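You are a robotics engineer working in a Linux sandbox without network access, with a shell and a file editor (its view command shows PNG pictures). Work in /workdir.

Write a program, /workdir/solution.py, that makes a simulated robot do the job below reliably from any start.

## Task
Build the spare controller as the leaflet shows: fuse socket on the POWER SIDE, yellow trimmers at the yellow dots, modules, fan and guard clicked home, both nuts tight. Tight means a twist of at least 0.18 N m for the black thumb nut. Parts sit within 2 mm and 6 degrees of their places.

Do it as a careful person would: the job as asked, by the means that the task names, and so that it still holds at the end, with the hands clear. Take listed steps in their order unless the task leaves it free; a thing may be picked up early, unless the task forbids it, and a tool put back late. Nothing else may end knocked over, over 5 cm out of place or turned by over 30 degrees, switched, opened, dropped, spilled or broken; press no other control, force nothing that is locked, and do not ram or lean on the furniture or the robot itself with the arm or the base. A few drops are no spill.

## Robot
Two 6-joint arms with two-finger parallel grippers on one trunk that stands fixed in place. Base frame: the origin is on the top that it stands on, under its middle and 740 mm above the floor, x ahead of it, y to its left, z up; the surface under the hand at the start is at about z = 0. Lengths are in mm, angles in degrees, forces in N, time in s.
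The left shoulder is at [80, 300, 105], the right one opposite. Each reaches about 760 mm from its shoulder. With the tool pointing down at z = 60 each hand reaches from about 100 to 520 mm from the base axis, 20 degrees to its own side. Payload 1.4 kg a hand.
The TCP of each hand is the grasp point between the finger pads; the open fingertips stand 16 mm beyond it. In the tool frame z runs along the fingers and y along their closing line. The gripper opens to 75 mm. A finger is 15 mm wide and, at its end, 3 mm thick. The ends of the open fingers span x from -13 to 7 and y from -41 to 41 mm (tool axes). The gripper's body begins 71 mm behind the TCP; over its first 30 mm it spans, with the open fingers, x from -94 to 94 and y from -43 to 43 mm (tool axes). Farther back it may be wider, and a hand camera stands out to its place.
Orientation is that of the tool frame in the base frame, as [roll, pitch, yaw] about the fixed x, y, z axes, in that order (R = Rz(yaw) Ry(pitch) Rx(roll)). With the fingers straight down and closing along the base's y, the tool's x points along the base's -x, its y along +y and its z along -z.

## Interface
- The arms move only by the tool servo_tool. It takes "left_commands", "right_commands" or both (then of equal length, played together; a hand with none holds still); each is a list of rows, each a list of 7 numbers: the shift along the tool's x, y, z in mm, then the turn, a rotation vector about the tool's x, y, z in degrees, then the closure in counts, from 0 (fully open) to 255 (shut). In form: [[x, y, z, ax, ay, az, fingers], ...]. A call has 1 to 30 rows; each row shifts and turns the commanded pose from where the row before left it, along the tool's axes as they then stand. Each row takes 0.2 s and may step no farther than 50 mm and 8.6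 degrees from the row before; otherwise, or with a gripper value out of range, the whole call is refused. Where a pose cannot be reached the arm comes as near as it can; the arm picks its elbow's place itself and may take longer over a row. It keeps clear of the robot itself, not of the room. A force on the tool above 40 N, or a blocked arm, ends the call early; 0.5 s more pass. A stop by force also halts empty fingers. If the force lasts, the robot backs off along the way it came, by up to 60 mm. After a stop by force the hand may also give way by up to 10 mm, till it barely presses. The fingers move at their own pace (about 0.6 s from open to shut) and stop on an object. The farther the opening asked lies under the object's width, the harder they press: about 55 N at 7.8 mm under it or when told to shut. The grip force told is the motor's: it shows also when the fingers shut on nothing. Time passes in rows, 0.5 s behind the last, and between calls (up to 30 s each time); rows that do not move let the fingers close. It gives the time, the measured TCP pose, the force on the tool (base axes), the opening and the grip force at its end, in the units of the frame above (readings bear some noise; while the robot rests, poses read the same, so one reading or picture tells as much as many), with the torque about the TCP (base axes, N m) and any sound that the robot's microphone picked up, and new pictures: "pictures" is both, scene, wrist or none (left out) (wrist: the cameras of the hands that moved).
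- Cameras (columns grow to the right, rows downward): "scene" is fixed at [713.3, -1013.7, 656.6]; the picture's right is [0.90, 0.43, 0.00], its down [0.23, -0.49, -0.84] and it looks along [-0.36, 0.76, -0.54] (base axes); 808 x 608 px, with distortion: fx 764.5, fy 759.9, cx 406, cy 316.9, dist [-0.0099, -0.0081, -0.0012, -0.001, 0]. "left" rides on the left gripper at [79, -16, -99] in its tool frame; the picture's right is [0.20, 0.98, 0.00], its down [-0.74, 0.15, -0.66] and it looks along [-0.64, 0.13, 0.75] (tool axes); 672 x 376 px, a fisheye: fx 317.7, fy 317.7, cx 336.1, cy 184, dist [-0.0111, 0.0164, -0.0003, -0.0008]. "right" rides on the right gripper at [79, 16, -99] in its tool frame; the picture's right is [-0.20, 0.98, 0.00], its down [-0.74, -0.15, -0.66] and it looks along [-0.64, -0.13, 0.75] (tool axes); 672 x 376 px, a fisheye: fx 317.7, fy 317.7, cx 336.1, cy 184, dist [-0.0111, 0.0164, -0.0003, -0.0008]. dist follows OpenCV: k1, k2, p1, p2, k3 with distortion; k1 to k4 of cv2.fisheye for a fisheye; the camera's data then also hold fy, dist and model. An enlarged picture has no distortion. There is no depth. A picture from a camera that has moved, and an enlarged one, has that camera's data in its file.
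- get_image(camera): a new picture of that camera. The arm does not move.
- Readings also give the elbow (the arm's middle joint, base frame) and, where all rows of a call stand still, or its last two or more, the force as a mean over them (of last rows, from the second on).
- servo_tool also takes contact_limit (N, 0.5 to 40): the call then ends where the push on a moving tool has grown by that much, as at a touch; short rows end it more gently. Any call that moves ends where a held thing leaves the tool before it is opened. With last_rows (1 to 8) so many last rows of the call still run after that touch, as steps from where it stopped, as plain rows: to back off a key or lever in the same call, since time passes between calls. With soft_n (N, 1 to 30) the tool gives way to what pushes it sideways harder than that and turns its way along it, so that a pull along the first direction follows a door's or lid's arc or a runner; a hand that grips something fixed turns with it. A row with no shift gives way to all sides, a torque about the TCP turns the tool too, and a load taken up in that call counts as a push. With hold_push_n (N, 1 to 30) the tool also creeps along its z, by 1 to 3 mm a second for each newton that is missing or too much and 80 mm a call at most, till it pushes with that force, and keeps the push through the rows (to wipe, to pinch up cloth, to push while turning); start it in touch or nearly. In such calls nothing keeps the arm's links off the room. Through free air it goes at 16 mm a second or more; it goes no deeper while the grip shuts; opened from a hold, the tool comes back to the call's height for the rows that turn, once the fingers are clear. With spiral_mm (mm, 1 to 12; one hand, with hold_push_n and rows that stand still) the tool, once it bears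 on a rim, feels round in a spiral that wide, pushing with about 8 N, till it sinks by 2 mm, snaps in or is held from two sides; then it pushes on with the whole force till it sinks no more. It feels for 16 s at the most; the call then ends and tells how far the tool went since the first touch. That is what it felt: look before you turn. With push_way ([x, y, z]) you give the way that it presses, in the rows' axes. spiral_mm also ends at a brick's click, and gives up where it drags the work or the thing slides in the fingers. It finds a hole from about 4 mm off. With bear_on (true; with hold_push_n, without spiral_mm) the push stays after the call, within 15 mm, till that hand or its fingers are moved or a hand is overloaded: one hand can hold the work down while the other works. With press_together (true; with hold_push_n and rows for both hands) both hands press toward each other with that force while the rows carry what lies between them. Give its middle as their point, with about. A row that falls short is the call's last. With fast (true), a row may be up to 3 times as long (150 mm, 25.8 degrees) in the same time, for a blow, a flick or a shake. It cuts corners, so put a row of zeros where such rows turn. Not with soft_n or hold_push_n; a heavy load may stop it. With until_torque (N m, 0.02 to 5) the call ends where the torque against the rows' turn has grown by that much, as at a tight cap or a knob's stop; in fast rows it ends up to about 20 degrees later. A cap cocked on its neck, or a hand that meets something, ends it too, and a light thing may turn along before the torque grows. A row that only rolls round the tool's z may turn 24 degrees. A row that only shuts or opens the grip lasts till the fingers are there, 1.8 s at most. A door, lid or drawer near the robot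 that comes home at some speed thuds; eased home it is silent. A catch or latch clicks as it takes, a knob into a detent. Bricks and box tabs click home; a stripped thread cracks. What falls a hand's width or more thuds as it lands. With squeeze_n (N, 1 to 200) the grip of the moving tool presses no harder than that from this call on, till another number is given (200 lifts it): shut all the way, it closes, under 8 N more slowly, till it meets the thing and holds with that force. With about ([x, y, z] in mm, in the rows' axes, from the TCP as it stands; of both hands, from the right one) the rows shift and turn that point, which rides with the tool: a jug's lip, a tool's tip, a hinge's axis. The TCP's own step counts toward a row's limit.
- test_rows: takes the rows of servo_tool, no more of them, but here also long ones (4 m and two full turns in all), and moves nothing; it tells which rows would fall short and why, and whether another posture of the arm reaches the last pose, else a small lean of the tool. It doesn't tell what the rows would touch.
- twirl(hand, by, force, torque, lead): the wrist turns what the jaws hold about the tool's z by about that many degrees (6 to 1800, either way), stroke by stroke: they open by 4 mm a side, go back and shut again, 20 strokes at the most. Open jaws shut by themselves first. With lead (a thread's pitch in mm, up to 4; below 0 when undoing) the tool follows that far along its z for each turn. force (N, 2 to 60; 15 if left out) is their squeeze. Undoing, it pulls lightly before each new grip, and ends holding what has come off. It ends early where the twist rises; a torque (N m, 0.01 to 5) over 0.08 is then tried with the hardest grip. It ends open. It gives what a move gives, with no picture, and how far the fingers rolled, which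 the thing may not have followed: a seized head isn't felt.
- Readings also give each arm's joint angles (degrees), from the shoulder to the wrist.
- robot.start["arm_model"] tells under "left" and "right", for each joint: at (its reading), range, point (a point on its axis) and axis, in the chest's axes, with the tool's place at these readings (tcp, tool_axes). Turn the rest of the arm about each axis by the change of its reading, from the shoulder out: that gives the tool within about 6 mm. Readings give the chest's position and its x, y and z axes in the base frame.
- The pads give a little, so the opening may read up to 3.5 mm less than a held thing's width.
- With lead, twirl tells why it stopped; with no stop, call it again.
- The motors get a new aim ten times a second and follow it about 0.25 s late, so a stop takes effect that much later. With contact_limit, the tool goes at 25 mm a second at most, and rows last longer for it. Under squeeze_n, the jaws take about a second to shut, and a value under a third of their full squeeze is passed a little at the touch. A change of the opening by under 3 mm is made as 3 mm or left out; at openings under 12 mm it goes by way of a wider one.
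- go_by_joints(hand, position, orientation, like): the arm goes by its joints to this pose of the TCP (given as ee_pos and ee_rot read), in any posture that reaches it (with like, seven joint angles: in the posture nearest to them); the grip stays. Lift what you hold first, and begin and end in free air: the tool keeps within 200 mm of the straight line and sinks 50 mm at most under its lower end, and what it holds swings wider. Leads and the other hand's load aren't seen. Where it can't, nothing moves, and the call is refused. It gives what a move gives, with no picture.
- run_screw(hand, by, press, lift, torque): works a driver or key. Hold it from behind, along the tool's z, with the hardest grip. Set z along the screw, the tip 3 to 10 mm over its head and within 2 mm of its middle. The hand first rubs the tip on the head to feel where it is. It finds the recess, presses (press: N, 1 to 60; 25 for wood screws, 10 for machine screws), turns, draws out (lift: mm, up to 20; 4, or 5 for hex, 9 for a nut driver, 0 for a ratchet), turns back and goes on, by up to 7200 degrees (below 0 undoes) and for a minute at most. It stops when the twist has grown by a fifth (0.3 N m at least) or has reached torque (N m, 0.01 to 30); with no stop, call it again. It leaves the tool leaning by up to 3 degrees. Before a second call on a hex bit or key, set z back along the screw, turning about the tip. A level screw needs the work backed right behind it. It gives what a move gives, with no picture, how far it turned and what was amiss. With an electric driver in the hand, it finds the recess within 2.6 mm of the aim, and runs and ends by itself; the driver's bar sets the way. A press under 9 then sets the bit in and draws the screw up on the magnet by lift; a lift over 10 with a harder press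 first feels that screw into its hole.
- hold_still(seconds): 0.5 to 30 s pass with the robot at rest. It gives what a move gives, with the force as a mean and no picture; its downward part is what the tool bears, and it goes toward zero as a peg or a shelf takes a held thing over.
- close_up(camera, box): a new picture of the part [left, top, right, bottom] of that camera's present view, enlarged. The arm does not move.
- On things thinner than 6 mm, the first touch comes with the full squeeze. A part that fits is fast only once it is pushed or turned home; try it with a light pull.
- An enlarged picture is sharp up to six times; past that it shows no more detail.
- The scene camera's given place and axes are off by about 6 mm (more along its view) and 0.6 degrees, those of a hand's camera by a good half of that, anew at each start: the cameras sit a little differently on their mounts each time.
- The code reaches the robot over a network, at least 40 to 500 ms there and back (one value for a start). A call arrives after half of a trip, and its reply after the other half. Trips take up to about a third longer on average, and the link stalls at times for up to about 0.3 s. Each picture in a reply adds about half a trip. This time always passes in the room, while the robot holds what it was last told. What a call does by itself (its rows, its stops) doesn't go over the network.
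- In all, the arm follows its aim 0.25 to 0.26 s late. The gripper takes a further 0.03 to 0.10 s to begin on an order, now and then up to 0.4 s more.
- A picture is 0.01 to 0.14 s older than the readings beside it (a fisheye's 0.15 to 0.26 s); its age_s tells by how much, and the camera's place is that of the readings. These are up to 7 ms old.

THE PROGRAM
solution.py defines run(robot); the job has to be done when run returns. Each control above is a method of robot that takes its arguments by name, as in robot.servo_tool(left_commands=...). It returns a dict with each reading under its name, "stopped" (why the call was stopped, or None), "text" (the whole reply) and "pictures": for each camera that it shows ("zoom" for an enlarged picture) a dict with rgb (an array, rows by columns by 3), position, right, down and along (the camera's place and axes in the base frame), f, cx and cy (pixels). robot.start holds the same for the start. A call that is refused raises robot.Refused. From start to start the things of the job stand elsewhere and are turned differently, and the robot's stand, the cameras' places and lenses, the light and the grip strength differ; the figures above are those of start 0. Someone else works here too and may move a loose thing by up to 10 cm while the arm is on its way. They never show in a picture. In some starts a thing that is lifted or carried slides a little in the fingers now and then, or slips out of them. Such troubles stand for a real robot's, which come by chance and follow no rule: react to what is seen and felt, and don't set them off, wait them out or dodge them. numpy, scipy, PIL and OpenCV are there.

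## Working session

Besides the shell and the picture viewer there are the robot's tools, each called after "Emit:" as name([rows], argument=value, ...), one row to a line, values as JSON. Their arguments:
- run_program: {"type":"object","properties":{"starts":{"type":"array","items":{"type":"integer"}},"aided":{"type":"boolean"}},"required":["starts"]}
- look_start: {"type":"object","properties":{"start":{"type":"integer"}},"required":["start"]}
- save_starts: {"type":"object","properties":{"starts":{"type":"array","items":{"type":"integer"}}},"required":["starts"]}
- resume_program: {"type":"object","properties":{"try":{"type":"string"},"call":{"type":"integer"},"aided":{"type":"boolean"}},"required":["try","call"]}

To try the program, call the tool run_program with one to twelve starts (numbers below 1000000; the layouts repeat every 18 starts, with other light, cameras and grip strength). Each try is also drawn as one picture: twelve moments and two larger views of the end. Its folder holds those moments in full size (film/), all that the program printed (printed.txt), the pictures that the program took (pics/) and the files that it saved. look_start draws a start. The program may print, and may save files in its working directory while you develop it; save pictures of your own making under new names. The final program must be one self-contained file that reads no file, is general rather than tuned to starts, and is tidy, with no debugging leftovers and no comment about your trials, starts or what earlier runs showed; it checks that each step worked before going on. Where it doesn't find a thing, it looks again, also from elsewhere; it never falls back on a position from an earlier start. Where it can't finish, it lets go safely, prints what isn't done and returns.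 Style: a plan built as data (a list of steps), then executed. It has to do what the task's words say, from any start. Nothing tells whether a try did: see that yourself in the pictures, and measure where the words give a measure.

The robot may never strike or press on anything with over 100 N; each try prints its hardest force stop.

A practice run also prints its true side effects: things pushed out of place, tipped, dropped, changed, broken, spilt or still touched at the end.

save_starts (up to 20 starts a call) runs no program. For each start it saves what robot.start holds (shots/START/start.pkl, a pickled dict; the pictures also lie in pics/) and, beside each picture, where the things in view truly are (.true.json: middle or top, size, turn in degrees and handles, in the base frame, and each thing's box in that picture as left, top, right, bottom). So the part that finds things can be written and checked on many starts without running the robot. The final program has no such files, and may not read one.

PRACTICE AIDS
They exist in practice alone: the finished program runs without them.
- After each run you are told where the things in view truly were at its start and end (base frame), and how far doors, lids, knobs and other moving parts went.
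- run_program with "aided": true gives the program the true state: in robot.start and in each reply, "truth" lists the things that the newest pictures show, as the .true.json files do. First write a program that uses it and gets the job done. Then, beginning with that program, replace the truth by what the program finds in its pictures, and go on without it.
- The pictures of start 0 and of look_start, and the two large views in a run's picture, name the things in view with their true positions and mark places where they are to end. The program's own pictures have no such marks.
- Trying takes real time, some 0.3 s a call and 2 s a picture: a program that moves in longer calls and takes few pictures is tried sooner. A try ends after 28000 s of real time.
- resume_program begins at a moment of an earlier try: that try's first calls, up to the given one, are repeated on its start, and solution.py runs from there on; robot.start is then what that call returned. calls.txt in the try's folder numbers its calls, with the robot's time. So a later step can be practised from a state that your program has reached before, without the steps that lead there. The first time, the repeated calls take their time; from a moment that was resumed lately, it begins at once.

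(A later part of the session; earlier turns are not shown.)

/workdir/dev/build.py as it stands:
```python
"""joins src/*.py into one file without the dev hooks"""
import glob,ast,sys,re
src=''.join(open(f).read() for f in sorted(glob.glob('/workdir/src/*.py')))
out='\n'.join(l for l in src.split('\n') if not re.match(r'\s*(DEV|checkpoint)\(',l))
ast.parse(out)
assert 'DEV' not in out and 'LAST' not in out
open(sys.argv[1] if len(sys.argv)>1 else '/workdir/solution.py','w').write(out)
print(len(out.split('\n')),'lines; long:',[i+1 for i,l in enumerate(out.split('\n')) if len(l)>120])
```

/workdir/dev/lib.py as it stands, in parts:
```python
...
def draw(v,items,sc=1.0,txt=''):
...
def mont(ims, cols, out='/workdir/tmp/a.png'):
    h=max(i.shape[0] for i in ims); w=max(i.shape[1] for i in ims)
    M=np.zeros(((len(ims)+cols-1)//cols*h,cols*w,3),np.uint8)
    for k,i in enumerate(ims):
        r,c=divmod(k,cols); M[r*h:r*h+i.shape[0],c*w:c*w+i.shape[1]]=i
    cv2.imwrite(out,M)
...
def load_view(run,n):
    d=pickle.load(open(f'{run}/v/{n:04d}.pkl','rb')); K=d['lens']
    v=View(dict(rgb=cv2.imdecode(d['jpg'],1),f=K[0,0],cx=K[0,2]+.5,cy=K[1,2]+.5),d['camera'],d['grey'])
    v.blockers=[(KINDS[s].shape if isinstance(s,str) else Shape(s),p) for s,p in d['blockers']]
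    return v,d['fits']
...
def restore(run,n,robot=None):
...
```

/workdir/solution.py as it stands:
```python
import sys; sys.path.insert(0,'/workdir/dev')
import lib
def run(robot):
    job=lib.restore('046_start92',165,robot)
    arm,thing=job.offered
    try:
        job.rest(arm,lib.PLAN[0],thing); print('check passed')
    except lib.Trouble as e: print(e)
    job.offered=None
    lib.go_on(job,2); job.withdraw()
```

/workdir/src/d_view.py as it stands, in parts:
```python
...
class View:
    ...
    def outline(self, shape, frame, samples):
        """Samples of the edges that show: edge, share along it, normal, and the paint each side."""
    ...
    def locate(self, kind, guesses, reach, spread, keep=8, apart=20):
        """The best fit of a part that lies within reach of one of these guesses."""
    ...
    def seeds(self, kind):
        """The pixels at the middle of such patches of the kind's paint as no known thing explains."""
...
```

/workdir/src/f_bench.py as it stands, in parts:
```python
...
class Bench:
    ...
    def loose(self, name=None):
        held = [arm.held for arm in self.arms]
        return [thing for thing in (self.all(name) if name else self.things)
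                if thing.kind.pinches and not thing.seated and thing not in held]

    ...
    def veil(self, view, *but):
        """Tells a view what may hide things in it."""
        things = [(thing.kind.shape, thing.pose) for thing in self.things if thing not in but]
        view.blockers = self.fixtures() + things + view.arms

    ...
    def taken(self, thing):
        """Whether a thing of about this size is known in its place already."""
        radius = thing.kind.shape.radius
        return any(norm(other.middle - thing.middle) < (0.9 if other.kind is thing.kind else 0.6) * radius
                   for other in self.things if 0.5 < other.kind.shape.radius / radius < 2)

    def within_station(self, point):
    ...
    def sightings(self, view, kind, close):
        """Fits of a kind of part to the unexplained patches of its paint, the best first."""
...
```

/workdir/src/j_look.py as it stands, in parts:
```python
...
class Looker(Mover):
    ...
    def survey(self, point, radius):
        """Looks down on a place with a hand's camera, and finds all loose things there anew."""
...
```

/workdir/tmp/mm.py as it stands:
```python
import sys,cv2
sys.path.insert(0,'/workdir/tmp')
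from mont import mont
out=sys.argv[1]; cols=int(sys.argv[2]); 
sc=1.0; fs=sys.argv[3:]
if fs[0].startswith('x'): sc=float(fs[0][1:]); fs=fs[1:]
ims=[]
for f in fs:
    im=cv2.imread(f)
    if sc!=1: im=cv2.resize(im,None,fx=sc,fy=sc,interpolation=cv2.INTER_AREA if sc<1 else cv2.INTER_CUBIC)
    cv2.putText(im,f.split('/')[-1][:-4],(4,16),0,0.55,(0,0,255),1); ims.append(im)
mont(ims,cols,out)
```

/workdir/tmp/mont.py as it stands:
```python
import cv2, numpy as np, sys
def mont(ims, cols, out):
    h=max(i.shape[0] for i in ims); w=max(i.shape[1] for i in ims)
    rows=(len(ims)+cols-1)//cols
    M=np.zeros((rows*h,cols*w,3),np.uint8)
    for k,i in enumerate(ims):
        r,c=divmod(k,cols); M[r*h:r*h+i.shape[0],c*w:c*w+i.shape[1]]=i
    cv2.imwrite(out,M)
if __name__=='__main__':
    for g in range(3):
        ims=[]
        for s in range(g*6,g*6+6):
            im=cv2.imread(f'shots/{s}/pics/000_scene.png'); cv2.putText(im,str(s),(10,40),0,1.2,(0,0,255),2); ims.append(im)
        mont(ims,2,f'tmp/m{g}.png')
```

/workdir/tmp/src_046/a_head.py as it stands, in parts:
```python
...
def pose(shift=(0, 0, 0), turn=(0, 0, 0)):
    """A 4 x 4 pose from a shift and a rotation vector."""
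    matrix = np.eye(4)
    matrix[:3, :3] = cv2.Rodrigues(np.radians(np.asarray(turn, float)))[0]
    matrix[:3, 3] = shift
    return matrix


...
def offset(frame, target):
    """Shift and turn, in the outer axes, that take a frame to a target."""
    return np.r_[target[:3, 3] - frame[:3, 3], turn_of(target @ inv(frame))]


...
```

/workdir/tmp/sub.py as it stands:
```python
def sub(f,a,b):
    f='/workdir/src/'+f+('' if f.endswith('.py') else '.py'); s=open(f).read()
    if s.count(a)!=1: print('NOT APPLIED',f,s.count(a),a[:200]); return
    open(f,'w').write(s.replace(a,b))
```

```bash
cd /workdir; grep -v -E ' lag |  >' runs/047_start92/log.txt | head -24 | cut -c1-170; cat > tmp/d8.py <<'E'
import sys; sys.path.insert(0,'/workdir/dev')
from lib import *
job=restore('046_start92',165); b=job.bench
board=b.one('board'); print(board.pose[:3,3], b.one('base').pose[:3,3])
n=int(sorted(glob.glob('/workdir/runs/047_start92/v/*survey.jpg'))[0].split('/')[-1][:4])
v,_=load_view('/workdir/runs/047_start92',n)
v.arms=[x for x in v.blockers if x[0] not in [k.shape for k in KINDS.values()]]
b.veil(v,*b.loose()); print('share',v.outline(BOARD,board.pose,100)[-1])
b.things.remove(board); b.veil(v)
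print(v.seeds(KINDS['board']))
fs=b.sightings(v,KINDS['board'],True)
for f in fs: print(f.edges,f.paints,f.shown,offset(board.pose,f.pose))
f=v.locate(KINDS['board'],[board.pose],12,(6,6,4,4,4,6)); print('loc',f.edges,f.paints,f.shown,offset(board.pose,f.pose))
mont([draw(v,[(BOARD,f.pose,(0,255,255))])],1)
E
python tmp/d8.py
```

```text
166 sight board 0.91x0.82/0.92 [-0.67 -0.43  0.55  0.34  0.24 -0.18]
167 mend base 0.84x0.75/0.81 0.54x0.75/0.61 [-1.59 -4.13  8.37 -0.36  0.47  0.11]
167 sight base 0.84x0.75/0.81 [-1.59 -4.13  8.37 -0.36  0.47  0.11]
167 CHECK board  [-0.7  -0.35  0.05 -0.1   0.03 -0.01]
170 spot fuse 0.91x0.94/1.00 [ 497.3 -186.7    3.5    3.2]
170 spot terminal block 0.96x1.00/1.00 [ 281.2 -278.5    6.5   -3.4]
170 spot driver 0.84x0.85/1.00 [ 297.7 -202.8    8.     4.1]
170 spot nut 0.77x0.78/1.00 [410.4 -58.5   7.4   1.2]
170 spot nut 0.73x0.77/1.00 [ 570.7 -127.3    7.4   -0.7]
170 survey  [ 376.5 -184.1   28.4]
173 spot fuse 0.85x0.94/1.00 [ 499.3 -187.4    3.5    3. ]
173 spot terminal block 0.99x0.96/1.00 [ 283.6 -279.6    6.9    0.8]
173 spot driver 0.86x0.84/1.00 [ 339.9 -305.5    8.     3.6]
173 spot nut 0.80x0.78/0.97 [ 571.6 -128.8    7.4    0.5]
173 spot nut 0.85x0.78/0.81 [412.1 -59.9   7.4   1.9]
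173 survey  [ 376.5 -184.1   28.4]
189 spot terminal block 0.89x0.92/1.00 [ 279.6 -271.8    6.5    8.5]
189 spot driver 0.80x0.89/1.00 [ 295.1 -198.     8.     3.1]
189 spot nut 0.87x0.82/0.63 [406.6 -55.1   7.8   4.6]
189 survey  [ 379.  -180.1    0. ]
192 spot driver 0.85x0.80/0.91 [ 295.9 -199.2    8.     3.6]
192 survey  [265.7 -67.2   0. ]
195 spot fuse 0.79x0.96/1.00 [ 495.4 -176.2    3.5    3. ]
195 survey  [ 492.4 -293.     0. ]
[ 377.12 -183.72   18.15] [ 379.01 -180.12    0.  ]
share 0.9629629629629629
[array([341.6 , 255.94]), array([565.82,  72.72])]
0.9042526806654213 0.792287543560227 0.9828042328042328 [-1.32 -3.51 -2.57  0.13  0.2  -0.15]
0.0 0.0 0.0 [-95.98 -95.44 -18.15   0.84  -0.    44.62]
loc 0.9066859161242459 0.7918362964771681 0.9828496042216359 [-1.32 -3.52 -2.56  0.13  0.21 -0.15]
```

```bash
cd /workdir/tmp; cat > e4.py <<'E'
from sub import sub
sub('f_bench','''        """Whether a thing of about this size is known in its place already."""
        radius = thing.kind.shape.radius
        return any(norm(other.middle - thing.middle) < (0.9 if other.kind is thing.kind else 0.6) * radius
                   for other in self.things if 0.5 < other.kind.shape.radius / radius < 2)
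''','''        """Whether one of its kind, or a loose thing of about its size, is known in a thing's place already."""
        radius = thing.kind.shape.radius
        return any(norm(other.middle - thing.middle) < (0.9 if other.kind is thing.kind else 0.6 * (not other.seated)) * radius
                   for other in self.things if 0.5 < other.kind.shape.radius / radius < 2)
''')
sub('f_bench','''        return any(norm(other.middle - thing.middle) < (0.9 if other.kind is thing.kind else 0.6 * (not other.seated)) * radius
                   for other in self.things if 0.5 < other.kind.shape.radius / radius < 2)
''','''        rivals = [other for other in self.things if other.kind is thing.kind
                  or not other.seated and 0.5 < other.kind.shape.radius / radius < 2]
        return any(norm(other.middle - thing.middle) < (0.9 if other.kind is thing.kind else 0.6) * radius
                   for other in rivals)
''')
E
python e4.py; cd ..; sed -i 's/^    job.offered=None/    job.offered=None; lib.ATTEMPTS=2/' solution.py
```

```text
(no output)
```

Emit:
resume_program(try="046_start92", call=165)

```text
start 92: the program ran to its end; ended at 765 s after 135 calls; force stops 0; side effects: none; picture: runs/048_start92/film.png
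truly, at the start (base frame, mm): circuit board middle [143.0, -91.0, 16.0], turned 161.0 degrees; blue hood middle [296.0, 50.0, 23.0], turned -52.0 degrees; motor driver middle [429.0, -450.0, 8.0], turned 23.0 degrees; motor driver middle [671.0, -261.0, 8.0], turned 119.0 degrees; motor driver middle [651.0, -349.0, 8.0], turned -81.0 degrees; motor driver middle [306.0, -196.0, 8.0], turned -9.0 degrees; motor driver middle [345.0, -298.0, 8.0], turned 34.0 degrees; red fuse middle [506.0, -180.0, 4.0], turned 121.0 degrees; terminal block middle [290.0, -271.0, 7.0], turned 2.0 degrees; radio module middle [511.0, -587.0, 8.0], turned 111.0 degrees; black fan middle [635.0, -211.0, 10.0], turned -153.0 degrees; white fan guard middle [682.0, -441.0, 5.0], turned -52.0 degrees; black thumb nut middle [419.0, -53.0, 8.0], turned -29.0 degrees; black thumb nut middle [577.0, -123.0, 8.0], turned 17.0 degrees; leaflet middle [617.0, 36.0, 133.0], turned -46.0 degrees; l-shaped letter middle [718.0, -562.0, 9.0], turned 125.0 degrees
truly, at the end (base frame, mm): circuit board middle [385.0, -181.0, 20.0], turned -45.0 degrees; blue hood middle [296.0, 50.0, 23.0], turned -52.0 degrees; motor driver middle [429.0, -450.0, 8.0], turned 23.0 degrees; motor driver middle [671.0, -261.0, 8.0], turned 119.0 degrees; motor driver middle [651.0, -349.0, 8.0], turned -81.0 degrees; motor driver middle [368.0, -125.0, 24.0], turned -45.0 degrees; motor driver middle [345.0, -298.0, 8.0], turned 34.0 degrees; red fuse middle [506.0, -180.0, 4.0], turned 121.0 degrees; terminal block middle [290.0, -271.0, 7.0], turned 2.0 degrees; radio module middle [511.0, -587.0, 8.0], turned 111.0 degrees; black fan middle [635.0, -211.0, 10.0], turned -153.0 degrees; white fan guard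 middle [682.0, -441.0, 5.0], turned -52.0 degrees; black thumb nut middle [419.0, -53.0, 8.0], turned -29.0 degrees; black thumb nut middle [577.0, -123.0, 8.0], turned 17.0 degrees; leaflet middle [-192.0, 558.0, 133.0], turned -45.0 degrees; blue motor plate middle [-211.0, 298.0, 6.0], turned -49.0 degrees
check passed
```

```bash
cd /workdir; python dev/build.py; wc solution.py; python -m pyflakes solution.py 2>&1 | head; awk 'length>120' solution.py | wc -l; grep -n -E 'DEV|checkpoint|LAST' solution.py
```

```text
2358 lines; long: []
  2357  14099 117902 solution.py
python3.13: No module named pyflakes
0
```

Emit:
run_program(starts=[126,128])

```text
start 126: the program ran to its end; ended at 608 s after 277 calls; force stops 0; side effects: none; picture: runs/049_start126/film.png
truly, at the start (base frame, mm): circuit board middle [185.0, -197.0, 10.0], turned 51.0 degrees; blue hood middle [299.0, 84.0, 23.0], turned 129.0 degrees; motor driver middle [565.0, -261.0, 8.0], turned 27.0 degrees; motor driver middle [651.0, -318.0, 8.0], turned 49.0 degrees; motor driver middle [757.0, -340.0, 8.0], turned -166.0 degrees; motor driver middle [428.0, -218.0, 12.0], turned -117.0 degrees; motor driver middle [378.0, -226.0, 12.0], turned -53.0 degrees; red fuse middle [318.0, -395.0, 4.0], turned 168.0 degrees; terminal block middle [402.0, -76.0, 7.0], turned -18.0 degrees; radio module middle [385.0, -460.0, 8.0], turned 175.0 degrees; black fan middle [570.0, -146.0, 10.0], turned 113.0 degrees; white fan guard middle [644.0, -247.0, 5.0], turned 147.0 degrees; black thumb nut middle [465.0, -36.0, 8.0], turned -20.0 degrees; black thumb nut middle [393.0, -315.0, 8.0], turned 164.0 degrees; leaflet middle [611.0, 45.0, 133.0], turned -45.0 degrees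; l-shaped letter middle [718.0, -562.0, 9.0], turned 125.0 degrees
truly, at the end (base frame, mm): circuit board middle [275.0, -493.0, 10.0], turned 127.0 degrees; blue hood middle [299.0, 84.0, 23.0], turned 129.0 degrees; motor driver middle [565.0, -261.0, 8.0], turned 27.0 degrees; motor driver middle [651.0, -318.0, 8.0], turned 49.0 degrees; motor driver middle [757.0, -340.0, 8.0], turned -166.0 degrees; motor driver middle [471.0, -133.0, 8.0], turned 146.0 degrees; motor driver middle [371.0, -221.0, 12.0], turned -38.0 degrees; red fuse middle [318.0, -395.0, 4.0], turned 168.0 degrees; terminal block middle [402.0, -76.0, 7.0], turned -18.0 degrees; radio module middle [385.0, -460.0, 8.0], turned 175.0 degrees; black fan middle [570.0, -146.0, 10.0], turned 113.0 degrees; white fan guard middle [644.0, -247.0, 5.0], turned 147.0 degrees; black thumb nut middle [465.0, -36.0, 8.0], turned -20.0 degrees; black thumb nut middle [393.0, -315.0, 8.0], turned 164.0 degrees; leaflet middle [-192.0, 558.0, 133.0], turned -45.0 degrees; blue motor plate middle [-211.0, 298.0, 6.0], turned -49.0 degrees
board: the driver does not come up
board: the driver does not come up
board: the driver does not come up
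board: the driver does not come up
board: the right arm was stopped: out of reach
board: the right arm was stopped: stopped in row 6 (right hand): the held thing left the tool; the commanded pose is now the measured one
board: the driver does not come up
board: the fingers missed the driver
board: the right arm was stopped: stopped in row 29 (right hand): the held thing left the tool; the commanded pose is now the measured one
board: the right arm was stopped: stopped in row 3 (right hand): the held thing left the tool; the commanded pose is now the measured one
Not done: board, driver 1, driver 2, driver 3, driver 4, driver 5, radio, terminal block, fuse, hood, fan, guard, nut 1, nut 2

start 128: the program ran to its end; ended at 2379 s after 1104 calls; force stops 0; side effects: none; picture: runs/049_start128/film.png
truly, at the start (base frame, mm): circuit board middle [143.0, -91.0, 16.0], turned 161.0 degrees; blue hood middle [296.0, 50.0, 23.0], turned -52.0 degrees; motor driver middle [429.0, -450.0, 8.0], turned 23.0 degrees; motor driver middle [671.0, -261.0, 8.0], turned 119.0 degrees; motor driver middle [651.0, -349.0, 8.0], turned -81.0 degrees; motor driver middle [306.0, -196.0, 8.0], turned -9.0 degrees; motor driver middle [345.0, -298.0, 8.0], turned 34.0 degrees; red fuse middle [506.0, -180.0, 4.0], turned 121.0 degrees; terminal block middle [290.0, -271.0, 7.0], turned 2.0 degrees; radio module middle [511.0, -587.0, 8.0], turned 111.0 degrees; black fan middle [635.0, -211.0, 10.0], turned -153.0 degrees; white fan guard middle [682.0, -441.0, 5.0], turned -52.0 degrees; black thumb nut middle [419.0, -53.0, 8.0], turned -29.0 degrees; black thumb nut middle [577.0, -123.0, 8.0], turned 17.0 degrees; leaflet middle [617.0, 36.0, 133.0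], turned -46.0 degrees; l-shaped letter middle [718.0, -562.0, 9.0], turned 125.0 degrees
truly, at the end (base frame, mm): circuit board middle [385.0, -180.0, 20.0], turned -45.0 degrees; blue hood middle [384.0, -181.0, 38.0], turned -45.0 degrees; motor driver middle [404.0, -161.0, 24.0], turned -45.0 degrees; motor driver middle [441.0, -197.0, 24.0], turned -45.0 degrees; red fuse middle [329.0, -171.0, 23.0], turned 135.0 degrees; black fan middle [384.0, -181.0, 61.0], turned -135.0 degrees; white fan guard middle [384.0, -181.0, 69.0], turned -45.0 degrees; black thumb nut middle [433.0, -228.0, 58.0], turned 154.0 degrees; black thumb nut middle [337.0, -132.0, 58.0], turned 132.0 degrees; leaflet middle [-192.0, 558.0, 133.0], turned -45.0 degrees; blue motor plate middle [-211.0, 298.0, 6.0], turned -49.0 degrees; roller base middle [-375.0, 375.0, 51.0], turned -45.0 degrees; stepper motor middle [-123.0, 228.0, 36.0], turned 55.0 degrees
board: the board is not where it was
driver 5: the driver has slipped
The controller is built.
```

```bash
cd /workdir; cp solution.py tmp/solution_049.py; head -c 3000 runs/049_start126/calls.txt | cut -c1-140 | tail -32; ls runs/049_start126/pics | grep png | sed -n '14,40p' | tr '\n' ' '
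```

```text
107 237.1 s go_by_joints
108 237.2 s close_up
109 254.4 s servo_tool
110 255.3 s go_by_joints
111 255.4 s close_up
112 257.7 s servo_tool
113 258.7 s servo_tool
114 260.4 s servo_tool
115 266.0 s servo_tool
116 267.4 s servo_tool
117 268.7 s servo_tool
118 270.5 s servo_tool
119 271.4 s servo_tool
120 272.4 s servo_tool
121 274.3 s servo_tool
122 275.2 s go_by_joints
123 276.3 s servo_tool
124 278.1 s servo_tool
125 279.0 s servo_tool
126 280.0 s servo_tool
127 280.9 s go_by_joints
128 282.7 s servo_tool
129 284.6 s servo_tool
130 285.5 s go_by_joints
131 285.6 s close_up
132 304.4 s servo_tool
133 305.2 s go_by_joints
134 305.3 s close_up
135 307.7 s servo_tool
136 308.6 s servo_tool
137 309.8 s servo_tool
138 
021_zoom.png 022_zoom.png 026_zoom.png 030_zoom.png 034_zoom.png 038_zoom.png 042_zoom.png 046_zoom.png 053_zoom.png 057_zoom.png 066_zoom.png 070_zoom.png 089_zoom.png 093_zoom.png 109_zoom.png 114_zoom.png 130_zoom.png 134_zoom.png 156_zoom.png 160_zoom.png 186_zoom.png 189_zoom.png 204_zoom.png 208_zoom.png 227_zoom.png 230_zoom.png 245_zoom.png 
```

```bash
cd /workdir; sed -n 1,66p src/h_plan.py; sed -n 107,275p src/h_plan.py
```

```text
# ---------------------------------------------------------------- grips and routes

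GRIP_STEP, LYING_LEAN = 3, 18
WRIST = rod(-44, 0, 55, (-260, -160), "other", 8)
GAP, TIGHT_GAP, WIDE_GAP = 4.0, 1.6, 7.0    # between an open finger and the part: as a rule, at least, and at best
# Ways to take a part, the cheapest first: cost, skew of the fingers, their slide off its middle, and gap.
MAKESHIFTS = sorted([(0.0, 0, 0, GAP)] + [(0.6 + skew / 25 + abs(slide) / 7, skew, slide, TIGHT_GAP + 0.24 * skew)
                                          for skew in (0, 9, 18, 30) for slide in (0, -3.5, 3.5)])


@cache
def hand_skin(side, opening):
    """Points on the hand, their normals, and the height by which each has to clear things."""
    near = Shape([solid for solid in fingers(opening) if solid.top[0, 2] > 0])
    far = Shape([solid for solid in fingers(opening) if solid.top[0, 2] < 0] + hand_body(side) + [WRIST])
    points, normals = map(np.concatenate, zip(near.skin(3), far.skin(7)))
    return points, normals, 0.7 + 0.02 * norm(points - (0, 0, 16), axis=1)


@cache
def crate(kind, margin):
    """Points on the box round a part, and their normals."""
    corners = kind.shape.corners
    return Shape([box(*zip(corners.min(0) - margin, corners.max(0) + margin), "any")]).skin(6)


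@dataclass
class Grip:
    """The tool's pose in a part's frame, and the part's width between the fingers."""
    pose: np.ndarray
    width: float
    clean: bool             # whether the fingers meet the part nowhere but on the pinch
    final: bool


@cache
def grips_on(kind):
    """For each pinch and either way round, a full circle of grips about the closing line."""
    grips = []
    for pinch, flip in itertools.product(kind.pinches, (1, -1)):
        window = np.array([pinch.x, pinch.y, pinch.z], float)
        middle, half, axis = window.mean(1), np.ptp(window, axis=1) / 2, np.eye(3)[pinch.axis]
        width = 2 * half[pinch.axis]
        skin = np.r_[hand_skin(1, round(width + 1, 1))[0], hand_skin(1, round(width + 2 * GAP))[0]]
        skin = skin[norm(skin, axis=1) < 2 * kind.shape.radius + 16]
        for angle in range(0, 360, GRIP_STEP):
            way = carry(spin(*axis * angle), np.roll(axis, 1))
            frame = np.eye(4)
            frame[:3, :3] = np.c_[np.cross(flip * axis, way), flip * axis, way]
            tip = middle + np.clip(2.5 * way, -1, 1) * (half - 5.25 * abs(frame[:3, 0]))
            frame = placed(frame, tip) @ pose(-FINGER_TIP)
            points = carry(frame, skin)
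            points = points[norm(points - kind.shape.middle, axis=1) < kind.shape.radius, None]
            inside = (points > kind.shape.bounds[:, 0]) & (points < kind.shape.bounds[:, 1])
            grips.append(Grip(frame, width, not inside.all(2).any(), pinch.final))
    return grips


def tilt_of(tools):
    return np.degrees(np.arccos(np.clip(-tools[..., 2, 2], -1, 1)))


@dataclass
class Room:
@dataclass
class Goal:
    """Where a part is to go, and how it may be held on the way down to there."""
    poses: list
    headroom: float
    tilt: float

    def costs(self, room, grips, give=0.0):
        """For each of the poses and each grip."""
        costs = []
        for frame in self.poses:
            tilts = tilt_of(frame @ np.array([grip.pose for grip in grips]))
            cost = room.table(moved(frame, give * UP)[None], grips, TIGHT_GAP, self.headroom)[0]
            able = (tilts <= self.tilt + 2 * give) & [grip.final for grip in grips]
            costs.append(np.where(able, cost + 0.01 * tilts, np.inf))
        return np.array(costs)


@dataclass
class Pick:
    """How a part is to be taken hold of."""
    room: Room
    grip: Grip
    gap: float
    approach: np.ndarray    # the tool's pose in the part's frame before the fingers shut


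@dataclass
class Drag:
    """How a part is to be drawn along by a fingertip on its top."""
    arm: Arm
    approach: np.ndarray
    shift: np.ndarray


def fingertip_on(point, attitudes):
    """Tool poses with the lowest edge of the shut fingers on a point."""
    edges = FINGER_TIP + (5.25, 2.8, 0) * np.clip(-3 * attitudes[..., 2, :3], -1, 1)
    tools = attitudes.copy()
    tools[..., :3, 3] = point - (attitudes[..., :3, :3] @ edges[..., None])[..., 0]
    return tools


def any_attitudes(random, count, tilt):
    """Tool attitudes that lean no farther than this."""
    first, lean, last = random.uniform(size=(3, count))
    return turning(2, 360 * first) @ turning(1, 180 - tilt * lean) @ turning(2, 360 * last)


def lean_cost(lean, most):
    return 0.5 * (lean / max(most, 1)) ** 2


def with_leans(costs, most):
    """A part that is let go with a lean needs only the room of the grip that is so much steeper."""
    circles, steps = costs.reshape(costs.shape[:2] + (-1, 360 // GRIP_STEP)), most // GRIP_STEP
    return np.min([np.roll(circles, step, -1) + lean_cost(step * GRIP_STEP, most)
                   for step in range(-steps, steps + 1)], 0).reshape(costs.shape)


class Route:
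    """The cheapest chain of grips and stopovers that takes a thing to its goal."""

    def __init__(self, bench, thing, goal, random, direct=True, stops=120):
        self.thing, self.kind, self.grips = thing, thing.kind, grips_on(thing.kind)
        self.goal, self.random = goal, random
        self.rooms = [Room(arm, bench.heights(arm, thing)) for arm in bench.arms]
        extras = np.where([grip.clean for grip in self.grips], 1.0, np.inf)
        extras = extras + [[0.7 * (not arm.calibrated)] for arm in bench.arms]
        self.stops, self.leans = zip(*(list(self.find_stops(bench, stops, bench.bare))
                                       or self.find_stops(bench, stops, bench.bare | ~bench.seen)))
        tables = [self.table(frames) for frames in self.stops]
        picks = np.concatenate(tables) + extras
        drops = np.concatenate([with_leans(table, lean) for table, lean in zip(tables, self.leans)])
        places = np.concatenate(self.stops)[:, :2, 3]
        detours = sum(norm(places - end[:2, 3], axis=1) for end in (thing.pose, goal.poses[0])) / 2000
        values = finals = np.array([goal.costs(room, self.grips).min(0) for room in self.rooms])
        for _ in range(4):
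            self.worth = np.minimum((picks + values).min((1, 2)), np.inf if direct else 9) + detours
            firsts = (drops + self.worth[:, None, None]).min(0)
            values = np.minimum(firsts, finals)
        self.values = (values if direct else firsts) + extras      # the cost from each arm and grip on

    def table(self, frames, grips=None, gap=GAP):
        return np.stack([room.table(frames, grips or self.grips, gap) for room in self.rooms], 1)

    def pick(self, whim, anyhow=False):
        """The best first grip, or None. A whim lets chance have a say; anyhow, one that leads nowhere will do."""
        thing, best, choice = self.thing, np.inf, None
        values = np.where([grip.clean for grip in self.grips], np.zeros((2, 1)), np.inf) if anyhow else self.values
        for run in (10, 360 // GRIP_STEP):
            values = values + whim * self.random.uniform(size=(2, len(self.grips) // run)).repeat(run, 1)
        for extra, skew, slide, gap in MAKESHIFTS:
            if values.min() + extra >= best:
                break
            frames = pose(thing.middle) @ turning(2, [-skew, skew]) @ pose(-thing.middle) @ thing.pose
            grips = [replace(grip, pose=moved(grip.pose, slide * np.cross(thing.pose[2, :3], grip.pose[:3, 1])))
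                     for grip in self.grips]
            totals = self.table(frames, grips, gap) + values + extra
            if totals.min() < best:
                frame, arm, number = np.unravel_index(totals.argmin(), totals.shape)
                approach = inv(thing.pose) @ frames[frame] @ grips[number].pose
                best, choice = totals.min(), Pick(self.rooms[arm], grips[number], gap, approach)
                DEV("pick cost", data=best + 100 * skew + 1000 * (slide != 0), quiet=None)
        while choice and choice.gap < WIDE_GAP and (opening := choice.grip.width + 2 * choice.gap + 4) < FULL_OPENING:
            if choice.room.costs((thing.pose @ choice.approach)[None], opening + 3)[0] == np.inf:
                break
            choice.gap += 2
        return choice

    def drag(self, anyhow=False):
        """The best way to draw the part to where it can be taken hold of, or anyhow toward its goal; or None."""
        thing, count = self.thing, 150
        ways, lengths = turning(2, self.random.uniform(0, 360, count))[:, :3, 0], self.random.uniform(15, 130, count)
        frames = np.array([moved(thing.pose, shift) for shift in ways * lengths[:, None]])
        body = carry(thing.pose, self.random.permutation(crate(self.kind, -3)[0])[:200])
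        swept = body + np.linspace(0.2, 1.1, 12)[:, None, None, None] * (ways * lengths[:, None])[:, None]
        bumps = (on_map(np.minimum(*(room.heights for room in self.rooms)), swept) > thing.foot + 2).mean((0, 2))
        costs = 30 * bumps + lengths / 400
        if anyhow:
            costs += norm(frames[:, :2, 3] - self.goal.poses[0][:2, 3], axis=1) / 50
        else:
            costs += (self.table(frames) + self.values).min((1, 2))
        attitudes = any_attitudes(self.random, 1500, 62)
        for number in np.argsort(costs)[:min(12, np.isfinite(costs).sum())]:
            tools, shift = fingertip_on(thing.towing_point(ways[number]), attitudes), ways[number] * lengths[number]
            efforts = np.array([sum(room.costs(moved(tools, share * shift), 0) for share in (0, 0.5, 1))
                                + (not room.arm.calibrated) for room in self.rooms]) + 0.03 * tilt_of(tools)
            if efforts.min() < np.inf:
                arm, attitude = np.unravel_index(efforts.argmin(), efforts.shape)
                return Drag(self.rooms[arm].arm, inv(thing.pose) @ tools[attitude], shift)
        return None

    def find_stops(self, bench, count, free):
        """For each rest of the part: poses on free bench, and with what lean it may be let go in them."""
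        random = self.random
        taken = ~free | (np.minimum(*(room.heights for room in self.rooms)) > 0)
        space = cv2.distanceTransform(np.uint8(~taken), cv2.DIST_L2, 3)
        points = bench.one("base").middle[:2] + random.uniform(-420, 420, (60 * count, 2))
        size = np.ptp(self.kind.shape.corners, axis=0)
        roomy = np.min([norm(points - arm.foot[:2], axis=1) for arm in bench.arms], 0) > 190
        points = points[roomy & (on_map(space, points) > max(size[1] / 2 + 10, 30))][:10 * count]
        rests = [(np.eye(4), self.kind.lean)] + [(rest, LYING_LEAN) for rest in self.kind.lying]
        rests += [(rest, 0) for rest in self.kind.fallen if angle_between(rest[2, :3], self.thing.pose[2, :3]) < 40]
        for rest, lean in rests:
            frames = turning(2, random.uniform(0, 360, len(points))) @ self.kind.resting(rest, np.zeros(2))
            frames[:, :2, 3] += points
            frames = frames[~on_map(taken, carry(frames, crate(self.kind, 10)[0][::5])).any(1)]
            if len(frames):
                yield frames[random.permutation(len(frames))[:count]], lean

    def stopover(self, pick):
        """The best pose in which to let go of the part as it is held."""
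        hold, best, choice = pick.room.arm.hold, np.inf, None
        worths = np.split(self.worth, np.cumsum([len(frames) for frames in self.stops]))
        options = [(frames, worth, lean, lean_cost(lean, most))
                   for frames, worth, most in zip(self.stops, worths, self.leans)
                   for lean in sorted(range(-most - 2, most + 3), key=abs)]
        for drop, (frames, worth, lean, extra), turn in itertools.product((0, 2, 5, 10, 20), options, self.kind.turns):
            extra += drop / 3
            frames = frames @ turn @ inv(hold) @ spin(y=lean) @ hold
            frames[:, 2, 3] -= carry(frames[0], self.kind.shape.corners)[:, 2].min()
            tools = moved(frames @ inv(hold), drop * UP)
            if extra + 1 < best and tilt_of(tools[0]) < 65 and abs(tools[0, 2, 1]) < 0.3:
                costs = pick.room.costs(tools, pick.grip.width + 2 * GAP) + np.minimum(worth, 12) + extra
                if costs.min() < best:
                    best, choice = costs.min(), frames[costs.argmin()]
                    DEV("stopover", data=np.r_[lean, tilt_of(tools[0]), best, drop, choice[2, 2]], quiet=None)
        return choice
```

```bash
cd /workdir/runs/049_start126/pics; python /workdir/tmp/mm.py /workdir/tmp/a.png 3 x0.7 038_zoom.png 042_zoom.png 057_zoom.png 070_zoom.png 093_zoom.png 114_zoom.png
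```

```text
(no output)
```

View /workdir/tmp/a.png

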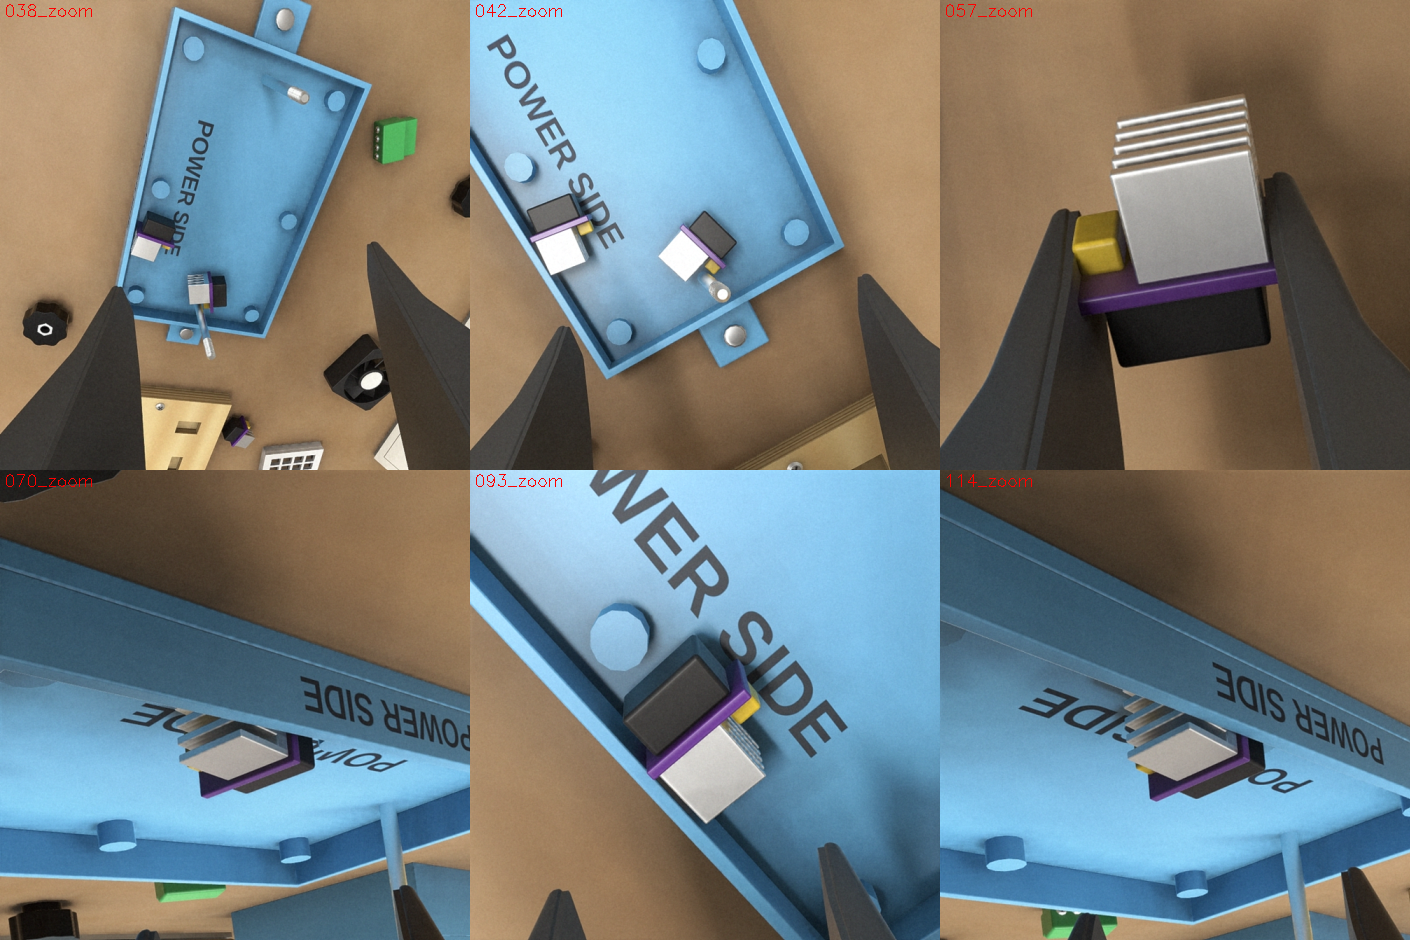

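```bash
cd /workdir; for r in 044_start54 045_start72 046_start90; do echo $r; grep -v -E ' lag |spot |  >|calibrate|trim|mount|survey' runs/$r/log.txt | awk '/route board/{exit} {print}' | cut -c1-150 | head -24; done; ls runs/046_start90/c runs/045_start72/c
```

```text
044_start54
31 CHECKPOINT bearings  [wall 512 cpu 62] t=88
34 route driver right  [1905.3    7.8   14.2    1.   365.7 -230.2   11. ]
37 sight driver 0.84x0.78/0.95 [ 1.63 -0.85 -1.24  0.04 -0.85  0.34]
39 at grip  [-0.25  0.1   0.03  0.17  0.09  0.04  0.86  0.01]
40 shut  [16.6  14.2   0.66  0.7   1.33  0.19 -0.24 -0.56]
44 at grip  [-0.16  0.85 -1.16  0.19  0.21 -0.21  0.61  0.  ]
46 shut again  [ 7.3  14.2   2.13  4.65  1.22  0.49 -0.21 -5.08]
46 TROUBLE board  the fingers missed the driver @ persist>fit>clear_way>take>pick
53 drag driver right  [ -15.2   84.9    0.     0.   367.3 -227.3   11. ]
56 sight driver 0.91x0.77/0.92 [ 2.46 -0.57 -2.    0.02 -0.    0.82]
59 touched  [ -0.    0.5  -0.1   0.2  -0.1  -0.2   2.4  -1.   10.8   7.   20.6 101.2  58.   -0.2  34.9]
60 dragged  [-12.7  72.1   0.1  -2.6  -1.2   0.3 -15.2  84.9   0.    0.2  -3.8   8.1]
64 route driver right  [   3.2    8.    14.2   42.9  355.5 -157.5   11. ]
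67 sight driver 0.91x0.63/1.00 [ 1.03  2.57  0.58 -0.44  0.49 -0.11]
70 at grip  [-1.1 -0.2  1.3  0.1  0.3 -0.1 42.4 -0.7]
72 shut  [12.9  14.2   0.24  0.59  0.37  0.13 -0.06 -0.01]
74 hold driver 0.95x0.62/0.51 [ 0.65 -0.21 -1.99  0.15 -0.8  -0.23 12.9 ]
74 set down  [ 267.3 -245.1    1.1  -10.    41.9    1.7    0.     1. ]
75 TROUBLE board  the right arm was stopped: stopped in row 10 (right hand): the held thing left the tool; the commanded pose is now the measured one 
82 route driver right  [   4.     4.    22.     7.   418.9 -222.2   11. ]
85 sight driver 0.95x0.83/0.89 [ 1.23 -0.17 -0.65 -0.12  0.38 -0.17]
90 at grip  [ 0.32  0.21 -2.14 -0.1   0.2   0.12  6.9  -0.12]
92 shut  [20.8 22.   0.  -0.2  0.8  0.   0.  -0. ]
94 hold driver 0.91x0.75/0.93 [-0.5 -0.1  0.5  0.9  0.1  0.4 20.8]
045_start72
31 CHECKPOINT bearings  [wall 154 cpu 31 mem 296] t=68
34 route driver right  [4005.9    8.8   14.2   25.   366.9 -230.5   11. ]
37 sight driver 0.96x0.81/0.63 [ 0.59  3.23 -0.91 -0.74  0.38 -0.06]
41 at grip  [-0.5 -0.2 -1.4  0.1 -0.1 -0.  24.2 -0.4]
43 shut  [14.6  14.2   3.19  0.55 -0.09  0.23  0.22 -4.11]
45 hold driver 0.41x0.61/0.49 [-3.48 -0.12 -0.25 -0.17  8.33  0.52 12.3 ]
45 TROUBLE board  the driver has slipped @ persist>fit>clear_way>take>pick>sense_hold
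48 set down  [299.5 -71.5   8.7   1.   23.7   2.5   0.   -0.1]
49 TROUBLE board  the right arm was stopped: stopped in row 6 (right hand): the force on the tool passed its limit at 51 N (the readings are from afte
52 set down  [299.5 -71.5   8.7   1.   23.7   2.5   0.   -0.1]
53 TROUBLE board  the right arm was stopped: stopped in row 5 (right hand): the force on the tool passed its limit at 44 N (the readings are from afte
56 set down  [299.5 -71.5   8.7   1.   23.7   2.5   0.   -0.1]
57 TROUBLE board  the right arm was stopped: stopped in row 5 (right hand): the force on the tool passed its limit at 43 N (the readings are from afte
60 set down  [299.5 -71.5   8.7   1.   23.7   2.5   0.   -0.1]
61 TROUBLE board  the right arm was stopped: stopped in row 5 (right hand): the force on the tool passed its limit at 42 N (the readings are from afte
64 set down  [299.5 -71.5   8.7   1.   23.7   2.5   0.   -0.1]
65 TROUBLE board  the right arm was stopped: stopped in row 5 (right hand): the force on the tool passed its limit at 47 N (the readings are from afte
68 set down  [299.5 -71.5   8.7   1.   23.7   2.5   0.   -0.1]
69 TROUBLE board  the right arm was stopped: stopped in row 5 (right hand): the force on the tool passed its limit at 46 N (the readings are from afte
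71 set down  [299.5 -71.5   8.7   1.   23.7   2.5   0.   -0.1]
72 TROUBLE board  the right arm was stopped: stopped in row 4 (right hand): the force on the tool passed its limit at 46 N (the readings are from afte
74 set down  [299.5 -71.5   8.7   1.   23.7   2.5   0.   -0.1]
75 TROUBLE board  the right arm was stopped: stopped in row 4 (right hand): the force on the tool passed its limit at 44 N (the readings are from afte
77 set down  [299.5 -71.5   8.7   1.   23.7   2.5   0.   -0.1]
046_start90
31 CHECKPOINT bearings  [wall 169 cpu 32 mem 299] t=76
34 route driver right  [1003.6    1.6   14.2   49.   416.7 -224.    11. ]
37 other driver 0.22x0.05/0.46 0.14x0.03/0.92 [-22.8  51.3  -9.2 -50.7  84.  -48.7]
37 sight driver 0.14x0.03/0.92 [ 9.42  0.2   7.64 -0.73 -0.54  0.23]
37 TROUBLE board  the driver is not where it was @ persist>fit>clear_way>take>pick>reach_for>sight
50 route driver right  [1905.3    3.8   24.1   18.4  368.6 -231.6   11. ]
53 sight driver 0.89x0.83/0.60 [ 1.14  0.18  0.07 -0.67 -0.08 -0.48]
56 at grip  [ 0.62  0.62 -0.13 -0.    0.06  0.08 17.95 -0.3 ]
57 shut  [23.6 24.1  0.9  0.5  0.4 -0.1 -0.1  0. ]
59 hold driver 0.92x0.83/0.94 [-1.5 -0.5  0.8  0.5  0.7  2.  23.6]
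59 set down  [ 321.  -300.3    9.     1.    18.2    2.6    0.    -0.1]
62 hold driver 0.86x0.84/0.96 [ 0.4 -0.4  0.3 -0.   0.2  0.2 23.6]
63 touch  [ 8.   -0.11  0.28 -1.17  0.22  0.11  0.35 -0.1   0.    1.9 ]
69 route driver right  [   2.7    8.    14.2   43.6  382.7 -174.3   11.1]
72 sight driver 0.95x0.72/1.00 [ 2.59  1.3   1.38  1.19 -0.98 -0.42]
77 at grip  [-0.5 -0.1 -0.5 -0.1 -0.1 -0.1 45.2 -0.7]
78 shut  [12.7  14.2  -0.28 -0.28 -0.08  0.01  0.05 -0.21]
80 hold driver 0.92x0.86/0.52 [-2.2  -0.06  1.6   0.16  0.42 -0.42 12.7 ]
80 set down  [ 274.9 -289.7    0.4   -4.    43.6    1.3    0.     1. ]
83 hold driver 0.80x0.88/0.56 [-1.23 -0.08  0.98 -0.01  0.74 -0.04 12.7 ]
84 touch  [ 8.    0.52  0.58  0.71  1.15 -0.03 -0.08  0.8  -0.3  -0.1 ]
runs/045_start72/c:
31.pkl

runs/046_start90/c:
119.pkl
31.pkl
```

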